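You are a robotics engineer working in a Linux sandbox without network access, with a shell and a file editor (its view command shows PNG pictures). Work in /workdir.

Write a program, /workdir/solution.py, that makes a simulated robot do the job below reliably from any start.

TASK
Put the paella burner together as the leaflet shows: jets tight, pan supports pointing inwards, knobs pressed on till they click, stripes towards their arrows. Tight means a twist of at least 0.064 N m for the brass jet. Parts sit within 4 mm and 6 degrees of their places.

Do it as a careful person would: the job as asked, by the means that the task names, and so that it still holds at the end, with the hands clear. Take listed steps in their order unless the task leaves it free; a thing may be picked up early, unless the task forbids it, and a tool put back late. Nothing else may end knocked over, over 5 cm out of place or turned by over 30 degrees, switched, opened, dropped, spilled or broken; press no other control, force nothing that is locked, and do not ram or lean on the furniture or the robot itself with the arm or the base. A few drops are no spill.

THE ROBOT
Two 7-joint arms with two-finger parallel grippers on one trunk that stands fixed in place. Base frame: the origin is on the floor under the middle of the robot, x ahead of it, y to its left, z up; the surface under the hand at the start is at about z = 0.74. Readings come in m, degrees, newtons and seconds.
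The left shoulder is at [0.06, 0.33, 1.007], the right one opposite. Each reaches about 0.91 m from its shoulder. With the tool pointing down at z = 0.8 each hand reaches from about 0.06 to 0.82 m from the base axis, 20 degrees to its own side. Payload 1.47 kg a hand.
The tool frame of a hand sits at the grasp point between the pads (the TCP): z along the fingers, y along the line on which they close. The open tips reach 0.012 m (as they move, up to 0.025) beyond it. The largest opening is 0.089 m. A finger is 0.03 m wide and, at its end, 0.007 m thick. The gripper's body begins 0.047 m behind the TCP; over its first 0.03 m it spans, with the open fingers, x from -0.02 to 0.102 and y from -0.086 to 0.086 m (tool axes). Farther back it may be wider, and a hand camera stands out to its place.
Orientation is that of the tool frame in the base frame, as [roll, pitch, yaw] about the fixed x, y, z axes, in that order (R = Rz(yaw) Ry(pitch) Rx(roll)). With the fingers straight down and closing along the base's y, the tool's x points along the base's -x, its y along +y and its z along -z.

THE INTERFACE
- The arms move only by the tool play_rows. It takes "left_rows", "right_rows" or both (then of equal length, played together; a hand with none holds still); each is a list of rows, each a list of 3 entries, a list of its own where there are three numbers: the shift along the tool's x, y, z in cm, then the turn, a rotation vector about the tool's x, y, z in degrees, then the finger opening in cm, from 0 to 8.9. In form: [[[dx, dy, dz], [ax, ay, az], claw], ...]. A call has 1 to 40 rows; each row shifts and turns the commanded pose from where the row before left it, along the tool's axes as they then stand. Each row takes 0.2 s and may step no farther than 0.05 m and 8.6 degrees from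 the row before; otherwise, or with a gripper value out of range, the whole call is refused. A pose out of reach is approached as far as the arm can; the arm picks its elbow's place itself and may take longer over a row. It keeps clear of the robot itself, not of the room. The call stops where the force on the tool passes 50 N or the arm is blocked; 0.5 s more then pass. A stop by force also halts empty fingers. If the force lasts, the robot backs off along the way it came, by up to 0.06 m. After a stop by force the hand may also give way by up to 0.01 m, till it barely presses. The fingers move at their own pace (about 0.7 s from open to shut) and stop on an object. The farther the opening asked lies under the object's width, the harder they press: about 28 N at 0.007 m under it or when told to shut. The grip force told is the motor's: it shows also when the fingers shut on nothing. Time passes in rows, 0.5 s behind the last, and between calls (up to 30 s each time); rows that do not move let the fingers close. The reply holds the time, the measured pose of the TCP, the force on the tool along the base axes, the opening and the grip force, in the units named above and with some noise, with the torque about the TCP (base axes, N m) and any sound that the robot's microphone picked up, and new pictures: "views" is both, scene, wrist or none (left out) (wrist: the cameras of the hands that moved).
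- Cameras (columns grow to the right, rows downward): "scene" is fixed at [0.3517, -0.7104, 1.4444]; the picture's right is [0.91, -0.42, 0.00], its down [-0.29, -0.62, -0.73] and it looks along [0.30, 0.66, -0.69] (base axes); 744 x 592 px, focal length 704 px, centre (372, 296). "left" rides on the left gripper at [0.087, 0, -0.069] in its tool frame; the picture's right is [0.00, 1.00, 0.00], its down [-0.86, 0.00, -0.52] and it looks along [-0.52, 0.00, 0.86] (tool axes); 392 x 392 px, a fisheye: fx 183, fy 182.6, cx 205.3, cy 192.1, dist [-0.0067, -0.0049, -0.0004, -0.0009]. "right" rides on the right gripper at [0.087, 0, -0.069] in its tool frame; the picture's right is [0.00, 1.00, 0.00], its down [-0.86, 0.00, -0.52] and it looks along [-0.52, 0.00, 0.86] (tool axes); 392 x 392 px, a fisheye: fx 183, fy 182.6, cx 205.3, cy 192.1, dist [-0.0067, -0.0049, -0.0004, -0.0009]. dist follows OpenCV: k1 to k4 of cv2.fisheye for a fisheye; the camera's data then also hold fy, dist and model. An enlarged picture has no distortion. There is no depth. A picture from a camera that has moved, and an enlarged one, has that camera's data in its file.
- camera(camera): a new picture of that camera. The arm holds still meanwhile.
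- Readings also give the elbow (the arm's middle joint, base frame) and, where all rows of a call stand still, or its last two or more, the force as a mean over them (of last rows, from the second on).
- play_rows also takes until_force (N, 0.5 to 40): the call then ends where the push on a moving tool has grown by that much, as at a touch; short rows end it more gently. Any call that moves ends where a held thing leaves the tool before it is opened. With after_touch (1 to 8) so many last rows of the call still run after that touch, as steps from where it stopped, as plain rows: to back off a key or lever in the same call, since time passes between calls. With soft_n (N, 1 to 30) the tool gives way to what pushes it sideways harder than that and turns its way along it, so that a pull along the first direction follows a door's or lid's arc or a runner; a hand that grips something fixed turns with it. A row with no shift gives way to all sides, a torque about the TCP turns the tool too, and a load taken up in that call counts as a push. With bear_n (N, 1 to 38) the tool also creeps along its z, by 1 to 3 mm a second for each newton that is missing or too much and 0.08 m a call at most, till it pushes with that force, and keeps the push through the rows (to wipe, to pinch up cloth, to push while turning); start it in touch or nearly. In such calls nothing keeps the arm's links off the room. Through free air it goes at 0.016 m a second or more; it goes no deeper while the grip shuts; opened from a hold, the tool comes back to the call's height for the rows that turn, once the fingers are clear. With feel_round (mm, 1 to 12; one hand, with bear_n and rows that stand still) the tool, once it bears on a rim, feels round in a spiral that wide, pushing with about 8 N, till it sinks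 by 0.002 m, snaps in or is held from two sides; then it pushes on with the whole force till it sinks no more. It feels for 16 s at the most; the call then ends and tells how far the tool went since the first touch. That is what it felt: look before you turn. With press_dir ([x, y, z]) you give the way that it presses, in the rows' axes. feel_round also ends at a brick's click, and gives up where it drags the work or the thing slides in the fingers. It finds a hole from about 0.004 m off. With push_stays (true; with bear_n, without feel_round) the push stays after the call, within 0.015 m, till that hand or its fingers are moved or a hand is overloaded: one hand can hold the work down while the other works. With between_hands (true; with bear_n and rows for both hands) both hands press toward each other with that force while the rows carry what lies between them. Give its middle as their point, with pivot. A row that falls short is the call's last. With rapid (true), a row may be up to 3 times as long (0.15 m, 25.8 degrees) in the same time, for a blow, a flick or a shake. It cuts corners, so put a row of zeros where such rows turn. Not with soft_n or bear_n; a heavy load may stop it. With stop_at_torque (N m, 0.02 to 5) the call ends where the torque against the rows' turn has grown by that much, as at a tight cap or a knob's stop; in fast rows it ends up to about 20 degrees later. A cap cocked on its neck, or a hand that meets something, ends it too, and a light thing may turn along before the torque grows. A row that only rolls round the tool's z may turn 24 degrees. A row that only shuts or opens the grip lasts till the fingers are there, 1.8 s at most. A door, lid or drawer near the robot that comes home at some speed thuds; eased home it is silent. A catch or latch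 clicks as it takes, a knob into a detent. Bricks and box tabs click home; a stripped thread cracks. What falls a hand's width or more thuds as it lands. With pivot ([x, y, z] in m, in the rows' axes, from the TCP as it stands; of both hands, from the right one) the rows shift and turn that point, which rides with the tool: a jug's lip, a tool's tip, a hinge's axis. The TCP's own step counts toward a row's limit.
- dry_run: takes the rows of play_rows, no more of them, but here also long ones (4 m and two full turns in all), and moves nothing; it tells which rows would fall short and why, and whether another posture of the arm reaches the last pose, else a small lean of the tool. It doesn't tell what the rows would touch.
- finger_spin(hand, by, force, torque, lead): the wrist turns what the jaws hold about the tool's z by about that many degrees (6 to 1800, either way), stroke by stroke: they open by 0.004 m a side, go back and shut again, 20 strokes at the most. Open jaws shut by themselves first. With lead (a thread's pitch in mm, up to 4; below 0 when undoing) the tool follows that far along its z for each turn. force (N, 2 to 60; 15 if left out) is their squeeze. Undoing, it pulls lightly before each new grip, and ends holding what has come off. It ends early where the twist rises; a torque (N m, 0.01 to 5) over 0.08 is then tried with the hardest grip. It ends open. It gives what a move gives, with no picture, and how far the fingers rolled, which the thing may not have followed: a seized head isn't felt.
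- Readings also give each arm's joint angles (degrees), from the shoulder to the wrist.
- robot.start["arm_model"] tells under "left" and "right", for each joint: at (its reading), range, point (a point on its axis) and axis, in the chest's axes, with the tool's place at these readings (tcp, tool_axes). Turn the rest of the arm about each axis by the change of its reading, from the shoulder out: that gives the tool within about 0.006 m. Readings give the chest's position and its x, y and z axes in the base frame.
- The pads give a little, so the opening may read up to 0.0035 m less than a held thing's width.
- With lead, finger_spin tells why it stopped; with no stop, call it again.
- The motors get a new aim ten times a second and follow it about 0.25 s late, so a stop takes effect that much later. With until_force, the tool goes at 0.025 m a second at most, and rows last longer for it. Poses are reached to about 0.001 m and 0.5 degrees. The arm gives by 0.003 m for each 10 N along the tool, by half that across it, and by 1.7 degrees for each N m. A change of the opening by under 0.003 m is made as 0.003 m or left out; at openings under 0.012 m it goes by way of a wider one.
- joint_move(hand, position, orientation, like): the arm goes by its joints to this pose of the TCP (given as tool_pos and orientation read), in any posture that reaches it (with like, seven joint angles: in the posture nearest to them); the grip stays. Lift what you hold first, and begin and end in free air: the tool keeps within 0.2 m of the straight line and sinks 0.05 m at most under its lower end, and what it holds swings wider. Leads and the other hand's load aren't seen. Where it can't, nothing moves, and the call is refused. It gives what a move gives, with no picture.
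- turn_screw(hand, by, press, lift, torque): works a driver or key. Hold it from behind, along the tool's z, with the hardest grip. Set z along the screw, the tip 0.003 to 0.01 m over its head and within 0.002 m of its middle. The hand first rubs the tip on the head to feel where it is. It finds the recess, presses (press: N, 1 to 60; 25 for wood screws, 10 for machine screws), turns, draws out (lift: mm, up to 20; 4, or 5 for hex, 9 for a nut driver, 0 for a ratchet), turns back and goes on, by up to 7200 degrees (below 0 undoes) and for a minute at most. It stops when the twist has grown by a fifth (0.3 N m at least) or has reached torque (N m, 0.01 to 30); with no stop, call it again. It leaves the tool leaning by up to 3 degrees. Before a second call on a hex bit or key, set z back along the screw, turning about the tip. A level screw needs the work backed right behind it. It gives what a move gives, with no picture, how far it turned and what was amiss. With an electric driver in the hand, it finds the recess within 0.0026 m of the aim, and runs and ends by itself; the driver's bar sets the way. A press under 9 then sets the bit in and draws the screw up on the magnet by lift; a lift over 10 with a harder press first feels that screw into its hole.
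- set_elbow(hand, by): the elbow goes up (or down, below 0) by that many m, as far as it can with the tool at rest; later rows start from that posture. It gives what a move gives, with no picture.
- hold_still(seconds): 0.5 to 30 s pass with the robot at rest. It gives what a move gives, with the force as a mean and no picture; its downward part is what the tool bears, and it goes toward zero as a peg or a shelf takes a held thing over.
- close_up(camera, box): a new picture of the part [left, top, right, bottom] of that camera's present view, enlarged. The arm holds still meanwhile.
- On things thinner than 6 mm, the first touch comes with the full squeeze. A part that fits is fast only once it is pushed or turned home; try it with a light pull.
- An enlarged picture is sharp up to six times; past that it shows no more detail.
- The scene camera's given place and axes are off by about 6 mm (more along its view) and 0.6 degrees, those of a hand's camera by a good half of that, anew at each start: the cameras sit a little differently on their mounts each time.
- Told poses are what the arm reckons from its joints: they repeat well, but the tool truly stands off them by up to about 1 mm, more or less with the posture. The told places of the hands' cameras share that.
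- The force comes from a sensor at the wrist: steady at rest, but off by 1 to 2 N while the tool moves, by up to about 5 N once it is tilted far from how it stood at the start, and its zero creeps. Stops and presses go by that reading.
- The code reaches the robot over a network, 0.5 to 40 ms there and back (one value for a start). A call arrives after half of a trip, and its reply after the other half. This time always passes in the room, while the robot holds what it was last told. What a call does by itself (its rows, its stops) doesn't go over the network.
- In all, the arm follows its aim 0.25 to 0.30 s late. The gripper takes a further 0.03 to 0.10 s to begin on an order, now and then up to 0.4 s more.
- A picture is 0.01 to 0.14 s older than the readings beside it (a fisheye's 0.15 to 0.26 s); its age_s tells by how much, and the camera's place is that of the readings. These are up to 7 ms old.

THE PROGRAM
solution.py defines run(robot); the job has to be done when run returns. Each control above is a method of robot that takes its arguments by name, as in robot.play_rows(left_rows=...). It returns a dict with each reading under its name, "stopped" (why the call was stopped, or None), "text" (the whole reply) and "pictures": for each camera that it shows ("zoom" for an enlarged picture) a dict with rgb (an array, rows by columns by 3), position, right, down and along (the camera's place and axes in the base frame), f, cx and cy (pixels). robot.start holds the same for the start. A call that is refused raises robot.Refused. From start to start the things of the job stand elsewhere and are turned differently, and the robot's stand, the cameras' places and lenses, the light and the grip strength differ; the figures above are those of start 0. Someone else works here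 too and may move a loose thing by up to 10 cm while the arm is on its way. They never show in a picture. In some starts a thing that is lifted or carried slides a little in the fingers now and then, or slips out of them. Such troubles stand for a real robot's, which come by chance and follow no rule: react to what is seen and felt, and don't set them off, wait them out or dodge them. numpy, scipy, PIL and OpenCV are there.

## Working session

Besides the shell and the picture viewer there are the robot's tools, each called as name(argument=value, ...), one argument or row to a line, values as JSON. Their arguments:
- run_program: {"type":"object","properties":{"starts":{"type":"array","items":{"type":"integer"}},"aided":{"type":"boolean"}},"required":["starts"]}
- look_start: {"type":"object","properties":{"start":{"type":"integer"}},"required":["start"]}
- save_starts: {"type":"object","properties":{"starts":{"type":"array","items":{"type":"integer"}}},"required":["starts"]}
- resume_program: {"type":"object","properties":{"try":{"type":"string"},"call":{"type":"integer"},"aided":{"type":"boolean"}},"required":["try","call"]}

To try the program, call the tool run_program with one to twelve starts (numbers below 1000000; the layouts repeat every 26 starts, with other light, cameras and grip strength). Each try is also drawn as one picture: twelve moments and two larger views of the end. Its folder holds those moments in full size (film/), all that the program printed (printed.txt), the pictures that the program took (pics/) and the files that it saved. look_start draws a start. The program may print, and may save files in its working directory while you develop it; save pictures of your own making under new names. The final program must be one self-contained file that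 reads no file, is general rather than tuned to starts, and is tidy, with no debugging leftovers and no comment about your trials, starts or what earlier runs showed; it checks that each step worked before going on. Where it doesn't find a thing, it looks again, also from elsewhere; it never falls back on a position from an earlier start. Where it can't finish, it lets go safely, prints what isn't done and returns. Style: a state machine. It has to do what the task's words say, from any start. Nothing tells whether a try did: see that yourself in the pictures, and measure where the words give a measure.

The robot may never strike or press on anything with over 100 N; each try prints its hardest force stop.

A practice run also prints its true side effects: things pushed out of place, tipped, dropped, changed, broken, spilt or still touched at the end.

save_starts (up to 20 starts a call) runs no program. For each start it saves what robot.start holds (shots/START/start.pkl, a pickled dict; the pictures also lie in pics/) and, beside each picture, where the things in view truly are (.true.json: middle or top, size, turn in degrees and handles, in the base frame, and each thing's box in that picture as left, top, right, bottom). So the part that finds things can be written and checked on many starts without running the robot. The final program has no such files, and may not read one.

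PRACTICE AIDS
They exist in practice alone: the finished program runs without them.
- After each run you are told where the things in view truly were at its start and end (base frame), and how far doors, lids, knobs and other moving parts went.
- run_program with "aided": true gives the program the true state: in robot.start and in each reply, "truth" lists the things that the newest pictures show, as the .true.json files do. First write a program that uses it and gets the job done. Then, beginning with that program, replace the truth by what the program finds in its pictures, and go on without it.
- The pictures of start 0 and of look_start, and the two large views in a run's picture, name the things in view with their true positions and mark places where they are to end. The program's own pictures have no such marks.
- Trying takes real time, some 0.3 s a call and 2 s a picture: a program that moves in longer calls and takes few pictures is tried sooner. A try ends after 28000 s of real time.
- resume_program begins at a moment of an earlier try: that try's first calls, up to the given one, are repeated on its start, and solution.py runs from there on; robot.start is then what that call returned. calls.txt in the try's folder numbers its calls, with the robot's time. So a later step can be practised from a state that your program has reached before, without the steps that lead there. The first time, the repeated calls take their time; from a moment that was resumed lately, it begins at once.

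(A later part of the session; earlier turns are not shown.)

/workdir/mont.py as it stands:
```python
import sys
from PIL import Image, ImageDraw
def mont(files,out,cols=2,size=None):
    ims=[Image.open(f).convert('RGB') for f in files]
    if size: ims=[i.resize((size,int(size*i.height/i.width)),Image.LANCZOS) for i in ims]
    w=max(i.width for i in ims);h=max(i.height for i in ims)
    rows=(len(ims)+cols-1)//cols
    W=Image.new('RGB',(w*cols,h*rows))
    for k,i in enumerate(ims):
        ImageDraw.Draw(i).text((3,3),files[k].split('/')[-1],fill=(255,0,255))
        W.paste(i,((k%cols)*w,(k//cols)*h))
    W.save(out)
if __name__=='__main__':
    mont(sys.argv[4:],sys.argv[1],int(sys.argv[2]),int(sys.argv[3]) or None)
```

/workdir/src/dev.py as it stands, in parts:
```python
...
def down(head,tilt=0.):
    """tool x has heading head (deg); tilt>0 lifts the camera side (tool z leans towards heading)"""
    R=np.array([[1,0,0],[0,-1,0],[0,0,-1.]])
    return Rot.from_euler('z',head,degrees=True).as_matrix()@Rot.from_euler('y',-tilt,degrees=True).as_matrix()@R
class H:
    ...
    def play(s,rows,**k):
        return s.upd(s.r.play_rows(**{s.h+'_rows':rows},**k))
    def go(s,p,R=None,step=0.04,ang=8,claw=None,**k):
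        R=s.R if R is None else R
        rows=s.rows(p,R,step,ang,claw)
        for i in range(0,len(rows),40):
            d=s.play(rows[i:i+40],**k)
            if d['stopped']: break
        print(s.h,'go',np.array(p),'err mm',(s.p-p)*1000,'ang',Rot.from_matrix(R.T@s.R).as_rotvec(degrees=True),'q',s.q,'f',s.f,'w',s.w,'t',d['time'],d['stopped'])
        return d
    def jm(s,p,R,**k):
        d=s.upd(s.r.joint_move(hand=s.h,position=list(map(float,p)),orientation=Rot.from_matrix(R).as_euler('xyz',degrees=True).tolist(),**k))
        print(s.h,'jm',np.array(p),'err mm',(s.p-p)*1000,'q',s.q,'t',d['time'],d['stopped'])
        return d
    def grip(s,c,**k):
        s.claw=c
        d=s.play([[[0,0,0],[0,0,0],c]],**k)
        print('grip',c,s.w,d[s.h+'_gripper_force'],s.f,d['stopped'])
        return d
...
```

run_program(
  starts=[2],
  aided=true,
)

```text
start 2: the program ran to its end; ended at 11 s after 19 calls; force stops 0; side effects: none; picture: runs/005_start2/film.png
truly, at the start (base frame, m): burner stand middle [0.688, 0.117, 0.768], turned -92.0 degrees; air collar middle [0.574, 0.541, 0.762], turned 37.0 degrees; large burner ring middle [0.741, 0.424, 0.759], turned -96.0 degrees; air collar middle [0.599, 0.397, 0.762], turned 128.0 degrees; small burner ring middle [0.742, 0.424, 0.759], turned -96.0 degrees; pan support middle [0.79, -0.118, 0.788], turned -90.0 degrees; pan support middle [0.72, -0.118, 0.788], turned -90.0 degrees; pan support middle [0.79, -0.238, 0.788], turned -90.0 degrees; pan support middle [0.72, -0.238, 0.788], turned -90.0 degrees; brass jet middle [0.668, -0.183, 0.758], turned -127.0 degrees; gas knob middle [0.534, -0.159, 0.762], turned 12.0 degrees; brass jet middle [0.637, -0.099, 0.758], turned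 -64.0 degrees; gas knob middle [0.606, -0.181, 0.762], turned 169.0 degrees
truly, at the end (base frame, m): burner stand middle [0.688, 0.117, 0.768], turned -92.0 degrees; air collar middle [0.574, 0.541, 0.762], turned 37.0 degrees; large burner ring middle [0.741, 0.424, 0.759], turned -96.0 degrees; air collar middle [0.599, 0.397, 0.762], turned 128.0 degrees; small burner ring middle [0.742, 0.424, 0.759], turned -96.0 degrees; pan support middle [0.79, -0.118, 0.788], turned -90.0 degrees; pan support middle [0.72, -0.118, 0.788], turned -90.0 degrees; pan support middle [0.79, -0.238, 0.788], turned -90.0 degrees; pan support middle [0.72, -0.238, 0.788], turned -90.0 degrees; brass jet middle [0.668, -0.183, 0.758], turned -127.0 degrees; gas knob middle [0.534, -0.159, 0.762], turned 12.0 degrees; brass jet middle [0.637, -0.099, 0.758], turned -64.0 degrees; gas knob middle [0.606, -0.181, 0.762], turned 169.0 degrees; support board middle [0.675, -0.173, 0.76], turned -90.0 degrees; ring board middle [0.699, 0.428, 0.745], turned -96.0 degrees; burner leaflet middle [1.003, 0.137, 0.873], turned -94.0 degrees
56.5, 91.3, 28.0, 71.7, 175.4] f [ 0.2  0.1 -0.4] w 0.0888 t 3.4 None
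time: 3.4
left_tool_pos: [0.4075, 0.2189, 1.0392]
left_orientation: [180.0, -0.1, 179.9]
left_ft_force: [0.4, 0.2, -0.2]
left_torque: [-0.03, 0.06, 0.0]
left_width: 0.0888
left_gripper_force: 0.1
left_joint angles: [37.4, -23.2, -16.4, 126.8, -6.6, 75.8, -156.1]
left_elbow: [0.014, 0.3838, 1.2959]
right_tool_pos: [0.6198, -0.1994, 0.9497]
right_orientation: [180.0, 0.0, 180.0]
right_ft_force: [0.2, 0.1, -0.4]
right_torque: [0.0, 0.03, -0.01]
right_width: 0.0888
right_gripper_force: 0.0
right_joint angles: [56.9, 32.3, -56.5, 91.3, 28.0, 71.7, 175.4]
right_elbow: [0.196, -0.202, 1.2392]
right joints allow a turn about the tool's z of: [10.0, -360.0]
chest position: [-0.0, 0.0, 1.0071]
chest axes: [[1.0, 0.0002, 0.0], [-0.0002, 1.0, -0.0001], [0.0, 0.0001, 1.0]]
1.36 times; it has an f, cx and cy of its own {'position': array([ 0.532 , -0.1998,  1.0185]), 'right': array([-0.0004,  1.    , -0.0007]), 'down': array([0.8561, 0.0007, 0.5168]), 'along': array([ 0.5168, -0.0004, -0.8561]), 'f': 249.4, 'cx': 209.8, 'cy': 272.1, 'age_s': 0.222, 'rgb': (392, 392, 3)}
1.73 times; it has an f, cx and cy of its own {'position': array([ 0.532 , -0.1999,  1.0185]), 'right': array([-0.0003,  1.    , -0.0006]), 'down': array([0.856 , 0.0007, 0.5169]), 'along': array([ 0.5169, -0.0003, -0.856 ]), 'f': 317.2, 'cx': 212.7, 'cy': 484.9, 'age_s': 0.242, 'rgb': (392, 392, 3)}
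1.91 times; it has an f, cx and cy of its own {'position': array([ 0.532 , -0.2   ,  1.0186]), 'right': array([-0.0003,  1.    , -0.0004]), 'down': array([0.8559, 0.0006, 0.5171]), 'along': array([ 0.5171, -0.0002, -0.8559]), 'f': 349.4, 'cx': 196.7, 'cy': 27.3, 'age_s': 0.228, 'rgb': (392, 392, 3)}
0.50 times; it has an f, cx and cy of its own {'position': array([ 0.532 , -0.2   ,  1.0186]), 'right': array([-0.0003,  1.    , -0.0004]), 'down': array([0.8558, 0.0005, 0.5172]), 'along': array([ 0.5172, -0.0002, -0.8558]), 'f': 91.4, 'cx': 195.8, 'cy': 195.8, 'age_s': 0.238, 'rgb': (392, 392, 3)}
grip 0 0.0 18.8 [-0.2 -0.1  0.1] None
grip 1.6 0.016 0.1 [ 0.  -0.2  0.5] None
left go [0.68  0.117 0.92 ] err mm [-0.4 -0.2 -1.8] ang [-0.1003  0.2999  0.1003] q [28.6, 41.4, -15.4, 67.0, 10.6, 73.2, -166.3] f [0.2 0.2 0. ] w 0.0888 t 8.1 None
left go [0.61  0.117 0.85 ] err mm [ 0.7 -0.1  1.3] ang [ 0.0999 -0.1001 -0.0999] q [35.6, 30.9, -17.3, 95.9, 10.8, 54.7, -165.6] f [ 0.6 -0.4  0.3] w 0.0888 t 9.4 None
grip 1.6 0.0157 0.0 [0.4 0.2 0.4] None
```

```bash
cd /workdir; d=$(ls -d runs/* | tail -1); cat $d/printed.txt; ls $d/pics/*.png
```

```text
right go [ 0.62 -0.2   0.95] err mm [-0.2  0.6 -0.3] ang [-0.  0.  0.] q [56.9, 32.3, -56.5, 91.3, 28.0, 71.7, 175.4] f [ 0.2  0.1 -0.4] w 0.0888 t 3.4 None
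time: 3.4
left_tool_pos: [0.4075, 0.2189, 1.0392]
left_orientation: [180.0, -0.1, 179.9]
left_ft_force: [0.4, 0.2, -0.2]
left_torque: [-0.03, 0.06, 0.0]
left_width: 0.0888
left_gripper_force: 0.1
left_joint angles: [37.4, -23.2, -16.4, 126.8, -6.6, 75.8, -156.1]
left_elbow: [0.014, 0.3838, 1.2959]
right_tool_pos: [0.6198, -0.1994, 0.9497]
right_orientation: [180.0, 0.0, 180.0]
right_ft_force: [0.2, 0.1, -0.4]
right_torque: [0.0, 0.03, -0.01]
right_width: 0.0888
right_gripper_force: 0.0
right_joint angles: [56.9, 32.3, -56.5, 91.3, 28.0, 71.7, 175.4]
right_elbow: [0.196, -0.202, 1.2392]
right joints allow a turn about the tool's z of: [10.0, -360.0]
chest position: [-0.0, 0.0, 1.0071]
chest axes: [[1.0, 0.0002, 0.0], [-0.0002, 1.0, -0.0001], [0.0, 0.0001, 1.0]]
1.36 times; it has an f, cx and cy of its own {'position': array([ 0.532 , -0.1998,  1.0185]), 'right': array([-0.0004,  1.    , -0.0007]), 'down': array([0.8561, 0.0007, 0.5168]), 'along': array([ 0.5168, -0.0004, -0.8561]), 'f': 249.4, 'cx': 209.8, 'cy': 272.1, 'age_s': 0.222, 'rgb': (392, 392, 3)}
1.73 times; it has an f, cx and cy of its own {'position': array([ 0.532 , -0.1999,  1.0185]), 'right': array([-0.0003,  1.    , -0.0006]), 'down': array([0.856 , 0.0007, 0.5169]), 'along': array([ 0.5169, -0.0003, -0.856 ]), 'f': 317.2, 'cx': 212.7, 'cy': 484.9, 'age_s': 0.242, 'rgb': (392, 392, 3)}
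1.91 times; it has an f, cx and cy of its own {'position': array([ 0.532 , -0.2   ,  1.0186]), 'right': array([-0.0003,  1.    , -0.0004]), 'down': array([0.8559, 0.0006, 0.5171]), 'along': array([ 0.5171, -0.0002, -0.8559]), 'f': 349.4, 'cx': 196.7, 'cy': 27.3, 'age_s': 0.228, 'rgb': (392, 392, 3)}
0.50 times; it has an f, cx and cy of its own {'position': array([ 0.532 , -0.2   ,  1.0186]), 'right': array([-0.0003,  1.    , -0.0004]), 'down': array([0.8558, 0.0005, 0.5172]), 'along': array([ 0.5172, -0.0002, -0.8558]), 'f': 91.4, 'cx': 195.8, 'cy': 195.8, 'age_s': 0.238, 'rgb': (392, 392, 3)}
grip 0 0.0 18.8 [-0.2 -0.1  0.1] None
grip 1.6 0.016 0.1 [ 0.  -0.2  0.5] None
left go [0.68  0.117 0.92 ] err mm [-0.4 -0.2 -1.8] ang [-0.1003  0.2999  0.1003] q [28.6, 41.4, -15.4, 67.0, 10.6, 73.2, -166.3] f [0.2 0.2 0. ] w 0.0888 t 8.1 None
left go [0.61  0.117 0.85 ] err mm [ 0.7 -0.1  1.3] ang [ 0.0999 -0.1001 -0.0999] q [35.6, 30.9, -17.3, 95.9, 10.8, 54.7, -165.6] f [ 0.6 -0.4  0.3] w 0.0888 t 9.4 None
grip 1.6 0.0157 0.0 [0.4 0.2 0.4] None
runs/005_start2/pics/000_left.png
runs/005_start2/pics/000_right.png
runs/005_start2/pics/000_scene.png
runs/005_start2/pics/001_right.png
runs/005_start2/pics/001_scene.png
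runs/005_start2/pics/002_zoom.png
runs/005_start2/pics/003_zoom.png
runs/005_start2/pics/004_zoom.png
runs/005_start2/pics/005_zoom.png
runs/005_start2/pics/006_right.png
runs/005_start2/pics/007_zoom.png
runs/005_start2/pics/008_right.png
runs/005_start2/pics/009_zoom.png
runs/005_start2/pics/010_left.png
runs/005_start2/pics/010_scene.png
runs/005_start2/pics/011_zoom.png
runs/005_start2/pics/012_zoom.png
runs/005_start2/pics/013_zoom.png
runs/005_start2/pics/014_left.png
runs/005_start2/pics/014_scene.png
runs/005_start2/pics/015_zoom.png
runs/005_start2/pics/016_zoom.png
runs/005_start2/pics/017_zoom.png
runs/005_start2/pics/019_zoom.png
```

```bash
cd /workdir; d=runs/005_start2/pics; python3 mont.py v/a.png 4 0 $d/001_right.png $d/00[2-5]_zoom.png $d/006_right.png $d/007_zoom.png $d/009_zoom.png $d/010_left.png $d/01[1-3]_zoom.png $d/014_left.png $d/01[5-7]_zoom.png
```

```text
(no output)
```

View /workdir/v/a.png

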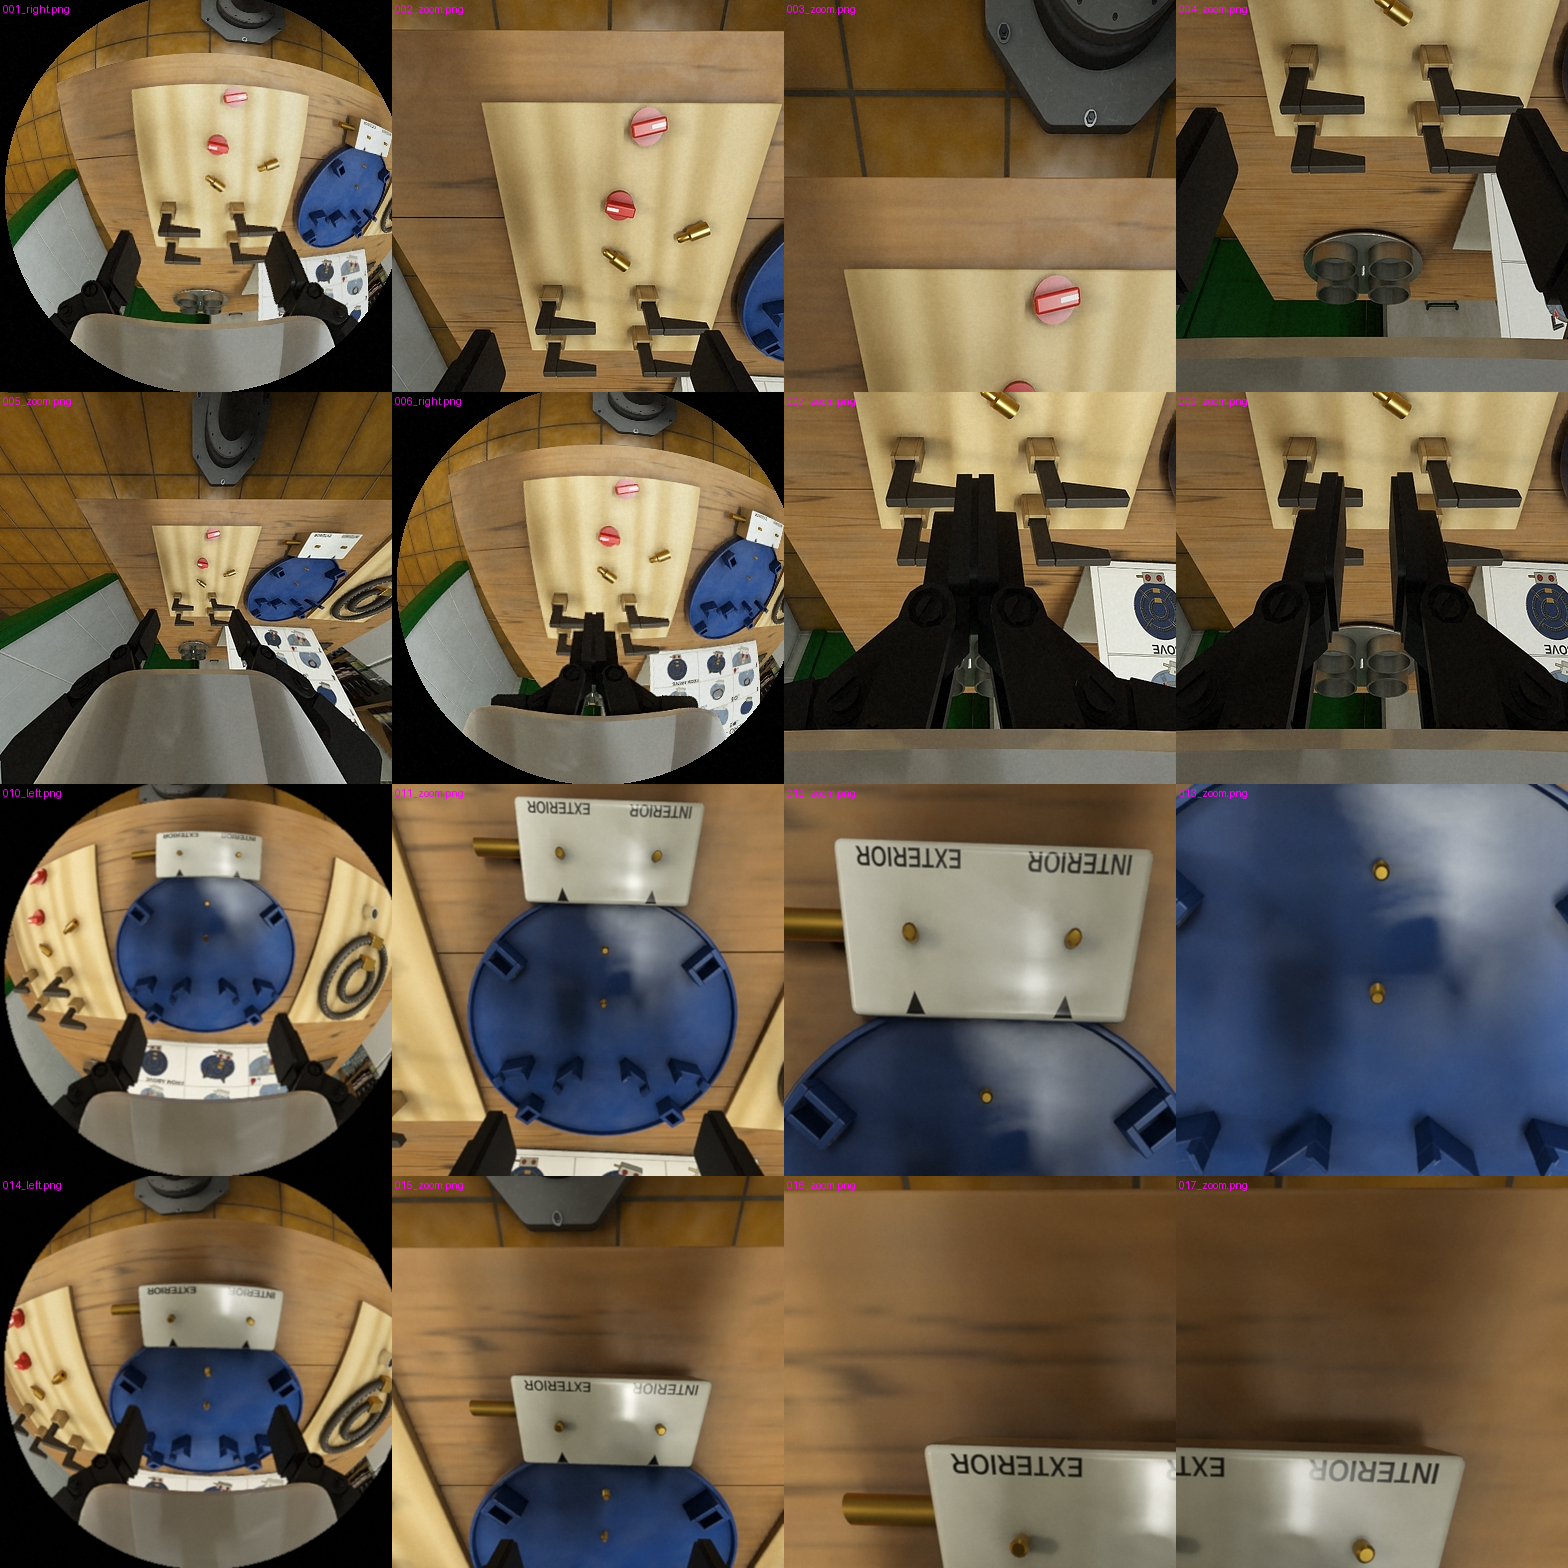

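View /workdir/runs/005_start2/pics/019_zoom.png

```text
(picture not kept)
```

```bash
cd /workdir; cat >> src/dev.py <<'EOF'
def proj(c,P):
    P=np.atleast_2d(P)-c['position'];x=P@c['right'];y=P@c['down'];z=P@c['along']
    if c.get('model')=='fisheye':
        r=np.hypot(x,y);t=np.arctan2(r,z);k=c['dist'];td=t*(1+k[0]*t**2+k[1]*t**4+k[2]*t**6+k[3]*t**8)
        return np.c_[c['cx']+c['f']*td*x/r,c['cy']+c['fy']*td*y/r]
    return np.c_[c['cx']+c['f']*x/z,c['cy']+c['f']*y/z]
LOG=[]
def handcam(robot,a):
    c=dict(robot.start['pictures'][a.h]) if a.h in robot.start['pictures'] else dict(f=183,fy=182.6,cx=205.3,cy=192.1,dist=[0,0,0,0],model='fisheye')
    c['position']=a.p+a.R@[0.087,0,-0.069];c['right']=a.R@[0,1,0];c['down']=a.R@[-0.856,0,-0.517];c['along']=a.R@[-0.517,0,0.856]
    return c
def zoom(robot,a,P,r,tag='',cam=None):
    c=handcam(robot,a) if cam is None else robot.start['pictures']['scene']
    P=np.array(P,float);u=proj(c,np.vstack([P+r*s*c[k] for k in ('right','down') for s in(-1,1)]))
    h,w=(392,392) if cam is None else (592,744)
    b=[max(0,u[:,0].min()),max(0,u[:,1].min()),min(w,u[:,0].max()),min(h,u[:,1].max())]
    d=robot.close_up(camera=cam or a.h,box=[float(round(x)) for x in b])
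    z=d['pictures']['zoom'];LOG.append(dict(tag=tag,hand=a.h,p=a.p.copy(),R=a.R.copy(),w=a.w,q=a.q,pic=z,cam=cam,truth=d.get('truth')))
    print('zoom',len(LOG)-1,tag,np.round(b),z['f'],z['cx'],z['cy'])
    return z
def savelog(): pickle.dump(LOG,open('log.pkl','wb'))
def turn(a,p,h0,h1,tilt=0,**k):
    n=int(np.ceil(abs(h1-h0)/120)) or 1
    p0=a.p.copy()
    for i in range(1,n+1): d=a.go(p0+(np.array(p)-p0)*i/n,down(h0+(h1-h0)*i/n,tilt),**k)
    return d
def still(a,n=2): return a.play([[[0,0,0],[0,0,0],a.claw]]*n)
EOF
cat > /tmp/e.py <<'EOF'
def run(robot):
    R=H(robot,'right');L=H(robot,'left')
    d=robot.dry_run(left_rows=[[[-30,0,10],[0,0,0],8.9],[[0,0,0],[0,0,170],8.9],[[0,0,0],[0,0,170],8.9]]);print(d)
    d=robot.dry_run(left_rows=[[[-30,0,10],[0,0,0],8.9],[[0,0,0],[0,0,-170],8.9],[[60,0,0],[0,0,0],8.9]]);print(d)
    d=robot.dry_run(left_rows=[[[-30,0,10],[0,0,0],8.9]]);print(d)
    yaw=np.radians(-2);ex=np.array([np.cos(yaw),np.sin(yaw),0]);ey=np.array([-ex[1],ex[0],0])
    C=np.array([0.688,0.117,0.74])+0.023*ex
    S=lambda x,y,z:C+x*ex+y*ey+[0,0,z]
    L.go(S(-0.06,0,0.16),down(180));h=180
    def set1(tag):
        still(L)
        zoom(robot,L,S(-0.155,0,0.035),0.065,tag+'block')
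        zoom(robot,L,S(-0.07,0,0.01),0.04,tag+'studs')
        zoom(robot,L,S(-0.02,0,0.02),0.16,tag+'all')
    set1('a')
    for h1 in (90,0,-90):
        turn(L,S(-0.09,0,0.16),h,h1);h=h1
        set1(str(h))
    turn(L,S(0.0,0,0.16),h,0);h=0;still(L)
    zoom(robot,L,S(0.04,0.055,0.03),0.06,'saddleL')
    zoom(robot,L,S(0.04,-0.055,0.03),0.06,'saddleR')
    zoom(robot,L,S(0.085,0.085,0.03),0.03,'sockL')
    turn(L,S(0.03,0,0.16),h,180);h=180;still(L)
    zoom(robot,L,S(0.04,0.055,0.03),0.06,'saddleL')
    zoom(robot,L,S(0.04,-0.055,0.03),0.06,'saddleR')
    zoom(robot,L,S(-0.085,0.085,0.03),0.03,'sockFL')
    zoom(robot,L,S(-0.085,-0.085,0.03),0.03,'sockFR')
    L.go([0.45,0.35,1.0])
    for P,r in ((S(0.04,0.055,0.03),0.07),(S(-0.07,0,0.01),0.07),(S(-0.155,0,0.035),0.07),(S(0.05,-0.06,0.03),0.07)):
        zoom(robot,L,P,r,'scene',cam='scene')
    # gripper profiles as the scene camera sees them
    c=robot.start['pictures']['scene'];P=np.array([0.55,0.40,1.1])
    v=c['position']-P;v/=np.linalg.norm(v)
    z=np.array([0,0,-1.]);z-=v*(v@z);z/=np.linalg.norm(z)
    for name,Rm in (('front',np.c_[v,np.cross(z,v),z]),('side',np.c_[np.cross(v,z),v,z])):
        try:
            L.jm(P,Rm)
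        except robot.Refused as e: print(e);continue
        for w in (8.9,3.0):
            L.grip(w);zoom(robot,L,P-0.065*z,0.11,name,cam='scene')
    savelog()
EOF
cat src/dev.py /tmp/e.py > solution.py
```

```text
(no output)
```

run_program(
  starts=[2],
)

```text
start 2: the program ran to its end; ended at 44 s after 50 calls; force stops 0; side effects: none; picture: runs/006_start2/film.png
truly, at the start (base frame, m): burner stand middle [0.688, 0.117, 0.768], turned -92.0 degrees; air collar middle [0.574, 0.541, 0.762], turned 37.0 degrees; large burner ring middle [0.741, 0.424, 0.759], turned -96.0 degrees; air collar middle [0.599, 0.397, 0.762], turned 128.0 degrees; small burner ring middle [0.742, 0.424, 0.759], turned -96.0 degrees; pan support middle [0.79, -0.118, 0.788], turned -90.0 degrees; pan support middle [0.72, -0.118, 0.788], turned -90.0 degrees; pan support middle [0.79, -0.238, 0.788], turned -90.0 degrees; pan support middle [0.72, -0.238, 0.788], turned -90.0 degrees; brass jet middle [0.668, -0.183, 0.758], turned -127.0 degrees; gas knob middle [0.534, -0.159, 0.762], turned 12.0 degrees; brass jet middle [0.637, -0.099, 0.758], turned -64.0 degrees; gas knob middle [0.606, -0.181, 0.762], turned 169.0 degrees
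truly, at the end (base frame, m): burner stand middle [0.688, 0.117, 0.768], turned -92.0 degrees; air collar middle [0.574, 0.541, 0.762], turned 37.0 degrees; large burner ring middle [0.741, 0.424, 0.759], turned -96.0 degrees; air collar middle [0.599, 0.397, 0.762], turned 128.0 degrees; small burner ring middle [0.742, 0.424, 0.759], turned -96.0 degrees; pan support middle [0.79, -0.118, 0.788], turned -90.0 degrees; pan support middle [0.72, -0.118, 0.788], turned -90.0 degrees; pan support middle [0.79, -0.238, 0.788], turned -90.0 degrees; pan support middle [0.72, -0.238, 0.788], turned -90.0 degrees; brass jet middle [0.668, -0.183, 0.758], turned -127.0 degrees; gas knob middle [0.534, -0.159, 0.762], turned 12.0 degrees; brass jet middle [0.637, -0.099, 0.758], turned -64.0 degrees; gas knob middle [0.606, -0.181, 0.762], turned 169.0 degrees; ring board middle [0.699, 0.428, 0.745], turned -96.0 degrees
85.8, 106.8, 80.5, -88.7, 107.3, -175.4] f [0.  0.  0.2] w 0.0888 t 8.7 None
zoom 6 0block [101.  81. 210. 188.] 494.9 377.2 402.9
zoom 7 0studs [178. 136. 239. 196.] 1127.1 175.0 365.0
zoom 8 0all [123.  86. 332. 296.] 239.1 144.1 198.7
left go [0.621  0.1193 0.9   ] err mm [-0.1408 -0.2383  0.1   ] ang [-0.1003 -0.0997 -0.3001] q [-27.4, 85.4, 106.3, 84.3, -86.9, 106.7, -31.8] f [ 0.  -0.4  0.6] w 0.0888 t 13.8 None
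zoom 9 -90block [205. 122. 305. 226.] 589.0 5.9 268.3
zoom 10 -90studs [160. 132. 221. 193.] 1103.7 291.6 385.9
zoom 11 -90all [ 60.  64. 275. 282.] 200.0 285.7 246.1
left go [0.711  0.1162 0.9   ] err mm [-0.286   0.4027 -0.2   ] ang [-0.3    -0.3    -0.0008] q [-9.2, 81.5, 102.1, 49.2, -90.8, 104.7, 40.9] f [-0.2  1.   0.5] w 0.0888 t 17.8 None
zoom 12 saddleL [110.  90. 210. 188.] 570.1 375.4 404.1
zoom 13 saddleR [201.  92. 300. 190.] 579.1 15.1 398.4
zoom 14 sockL [107.  76. 155. 122.] 904.1 654.8 768.1
left go [0.7257 0.1157 0.9001] err mm [ 0.6661 -0.3752  0.55  ] ang [ 0.  -0.1 -0. ] q [-2.8, 79.1, 97.1, 37.7, -88.8, 102.9, 125.7] f [0.  0.3 0.4] w 0.0888 t 21.7 None
left go [0.741  0.1152 0.9   ] err mm [-3.6677  0.4497 -0.9   ] ang [-0.0508 -0.5082 11.1995] q [28.4, 72.5, -62.0, 23.7, 57.7, 95.0, 176.3] f [-0.1 -0.2  0.5] w 0.0888 t 26.7 None
zoom 15 saddleL [201. 125. 294. 221.] 657.2 20.9 277.3
zoom 16 saddleR [120. 138. 211. 232.] 685.0 363.3 227.0
zoom 17 sockFL [240.  46. 293.  86.] 764.6 -158.3 903.2
zoom 18 sockFR [ 92.  72. 137. 116.] 829.7 736.8 779.9
left go [0.45 0.35 1.  ] err mm [1.1 0.2 0.1] ang [ 0.     -0.1    -0.0002] q [95.3, 48.1, -118.6, 125.4, 41.4, 84.0, 130.1] f [ 0.   0.1 -0.1] w 0.0888 t 31.2 None
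zoom 19 scene [298. 251. 376. 329.] 4623.3 637.6 341.5
zoom 20 scene [366. 263. 443. 340.] 4683.3 122.1 253.7
zoom 21 scene [407. 272. 488. 352.] 4507.7 -186.7 177.6
zoom 22 scene [329. 212. 402. 285.] 4939.9 424.7 681.2
left jm [0.55 0.4  1.1 ] err mm [-0.5  0.  -0.2] q [51.8, 41.1, -67.3, 72.3, -10.9, 104.5, 103.3] t 33.9 None
grip 8.9 0.0888 0.1 [ 1.2 -0.1 -1.6] None
zoom 23 front [270. 138. 475. 343.] 1759.1 370.6 456.3
grip 3.0 0.03 0.1 [ 1.   0.1 -1.7] None
zoom 24 front [270. 138. 475. 343.] 1759.1 370.6 456.3
left jm [0.55 0.4  1.1 ] err mm [-0.2 -0.8 -0.5] q [23.8, 26.9, -18.0, 70.5, -34.4, 112.5, -150.4] t 41.5 None
grip 8.9 0.0888 0.1 [ 1.1 -0.4 -1.1] None
zoom 25 side [270. 138. 475. 343.] 1759.1 370.6 456.3
grip 3.0 0.0297 0.1 [ 1.1 -0.5 -1. ] None
zoom 26 side [270. 138. 475. 343.] 1759.1 370.6 456.3
```

```bash
cd /workdir; d=$(ls -d runs/* | tail -1); head -c 2500 $d/printed.txt
```

```text
{'stopped': None, 'text': 'left hand would fall short: row 2, 3 (row 2: joint 7 at its end (1 is at the shoulder); short by 0.0 m and 138.0 degrees; another posture of the arm reaches the last pose)', 'left hand would fall short': 'row 2, 3 (row 2: joint 7 at its end (1 is at the shoulder); short by 0.0 m and 138.0 degrees; another posture of the arm reaches the last pose)', 'pictures': {}}
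{'stopped': None, 'text': 'left hand would fall short: row 3 (row 3: the arm is stretched; short by 0.558 m and 0.0 degrees; no clear posture reaches the last pose from here)', 'left hand would fall short': 'row 3 (row 3: the arm is stretched; short by 0.558 m and 0.0 degrees; no clear posture reaches the last pose from here)', 'pictures': {}}
{'stopped': None, 'text': 'every row is in reach', 'every row is in reach': '', 'pictures': {}}
left go [0.651  0.1183 0.9   ] err mm [-0.0225  0.3087 -0.7   ] ang [-0.1     0.2     0.0002] q [31.0, 35.4, -15.7, 80.0, 9.9, 66.1, -166.0] f [-0.2  0.3 -0.4] w 0.0888 t 2.3 None
zoom 0 ablock [145.  45. 270. 147.] 412.8 187.9 480.1
zoom 1 astuds [174. 126. 237. 187.] 1075.2 194.3 417.0
zoom 2 aall [ 99.  87. 310. 299.] 255.0 197.8 193.6
left go [0.621  0.1193 0.9   ] err mm [12.6592 -1.2383  0.2   ] ang [ -0.1587   0.1636 -38.5998] q [-25.2, 85.8, 106.8, 80.5, -88.7, 107.4, -175.3] f [-0.2  0.   0. ] w 0.0888 t 6.2 None
zoom 3 90block [101.  81. 210. 188.] 494.9 377.2 402.9
zoom 4 90studs [178. 136. 239. 196.] 1127.1 175.0 365.0
zoom 5 90all [123.  86. 332. 296.] 239.1 144.1 198.7
left go [0.621  0.1193 0.9   ] err mm [13.0592 -0.0383  0.4   ] ang [   0.0042    0.2785 -128.5996] q [-25.3, 85.8, 106.8, 80.5, -88.7, 107.3, -175.4] f [0.  0.  0.2] w 0.0888 t 8.7 None
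zoom 6 0block [101.  81. 210. 188.] 494.9 377.2 402.9
zoom 7 0studs [178. 136. 239. 196.] 1127.1 175.0 365.0
zoom 8 0all [123.  86. 332. 296.] 239.1 144.1 198.7
left go [0.621  0.1193 0.9   ] err mm [-0.1408 -0.2383  0.1   ] ang [-0.1003 -0.0997 -0.3001] q [-27.4, 85.4, 106.3, 84.3, -86.9, 106.7, -31.8] f [ 0.  -0.4  0.6] w 0.0888 t 13.8 None
zoom 9 -90block [205. 122. 305. 226.] 589.0 5.9 268.3
zoom 10 -90studs [160. 132. 221. 193.] 1103.7 291.6 385.9
zoom 11 -90all [ 60.  64. 275. 282.] 200.0 285.7 246.1
left go [0.711  0.1162 0.9   ] err mm [-0.286   0.4027 -0.2   ] ang [-0.3    -0.3    -0.0008] q [-9.2, 81.5, 102.1, 49.2, -90.8, 104.7, 40.9] f [-0.2  1.   0.5] w 0.0888 t 17.8 None
zoom 12 saddleL [110.  90. 210. 188.] 570.1 375.4 404.1
zoom 13 saddleR [201.  92. 300. 190
```

```bash
cd /workdir; cat > lg.py <<'EOF'
import pickle,sys,numpy as np,cv2
def load(run): 
    import glob
    return pickle.load(open(glob.glob(f'runs/{int(run):03d}_*/log.pkl')[0],'rb'))
def sheet(ims,out,cols,labels=None,scale=1):
    ims=[cv2.resize(i,None,fx=scale,fy=scale,interpolation=cv2.INTER_CUBIC if scale>1 else cv2.INTER_AREA) if scale!=1 else i for i in ims]
    h=max(i.shape[0] for i in ims);w=max(i.shape[1] for i in ims);rows=(len(ims)+cols-1)//cols
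    W=np.zeros((h*rows,w*cols,3),np.uint8)
    for k,i in enumerate(ims):
        i=i.copy()
        if i.ndim==2: i=np.dstack([i]*3)
        if labels is not None: cv2.putText(i,str(labels[k]),(3,14),0,0.5,(255,0,255),1)
        W[(k//cols)*h:(k//cols)*h+i.shape[0],(k%cols)*w:(k%cols)*w+i.shape[1]]=i
    cv2.imwrite(out,W[:,:,::-1])
if __name__=='__main__':
    L=load(sys.argv[1]);idx=[int(a) for a in sys.argv[4:]] or range(len(L))
    sheet([L[i]['pic']['rgb'] for i in idx],'v/a.png',int(sys.argv[2]),[f"{i} {L[i]['tag']}" for i in idx],float(sys.argv[3]))
EOF
python3 lg.py 6 2 1 23 24 25 26; cp v/a.png v/b.png;  python3 lg.py 6 2 1 19 20 21 22; cp v/a.png v/c.png; python3 lg.py 6 4 1 0 1 3 4 9 10 12 13 14 15 17 18
```

```text
(no output)
```

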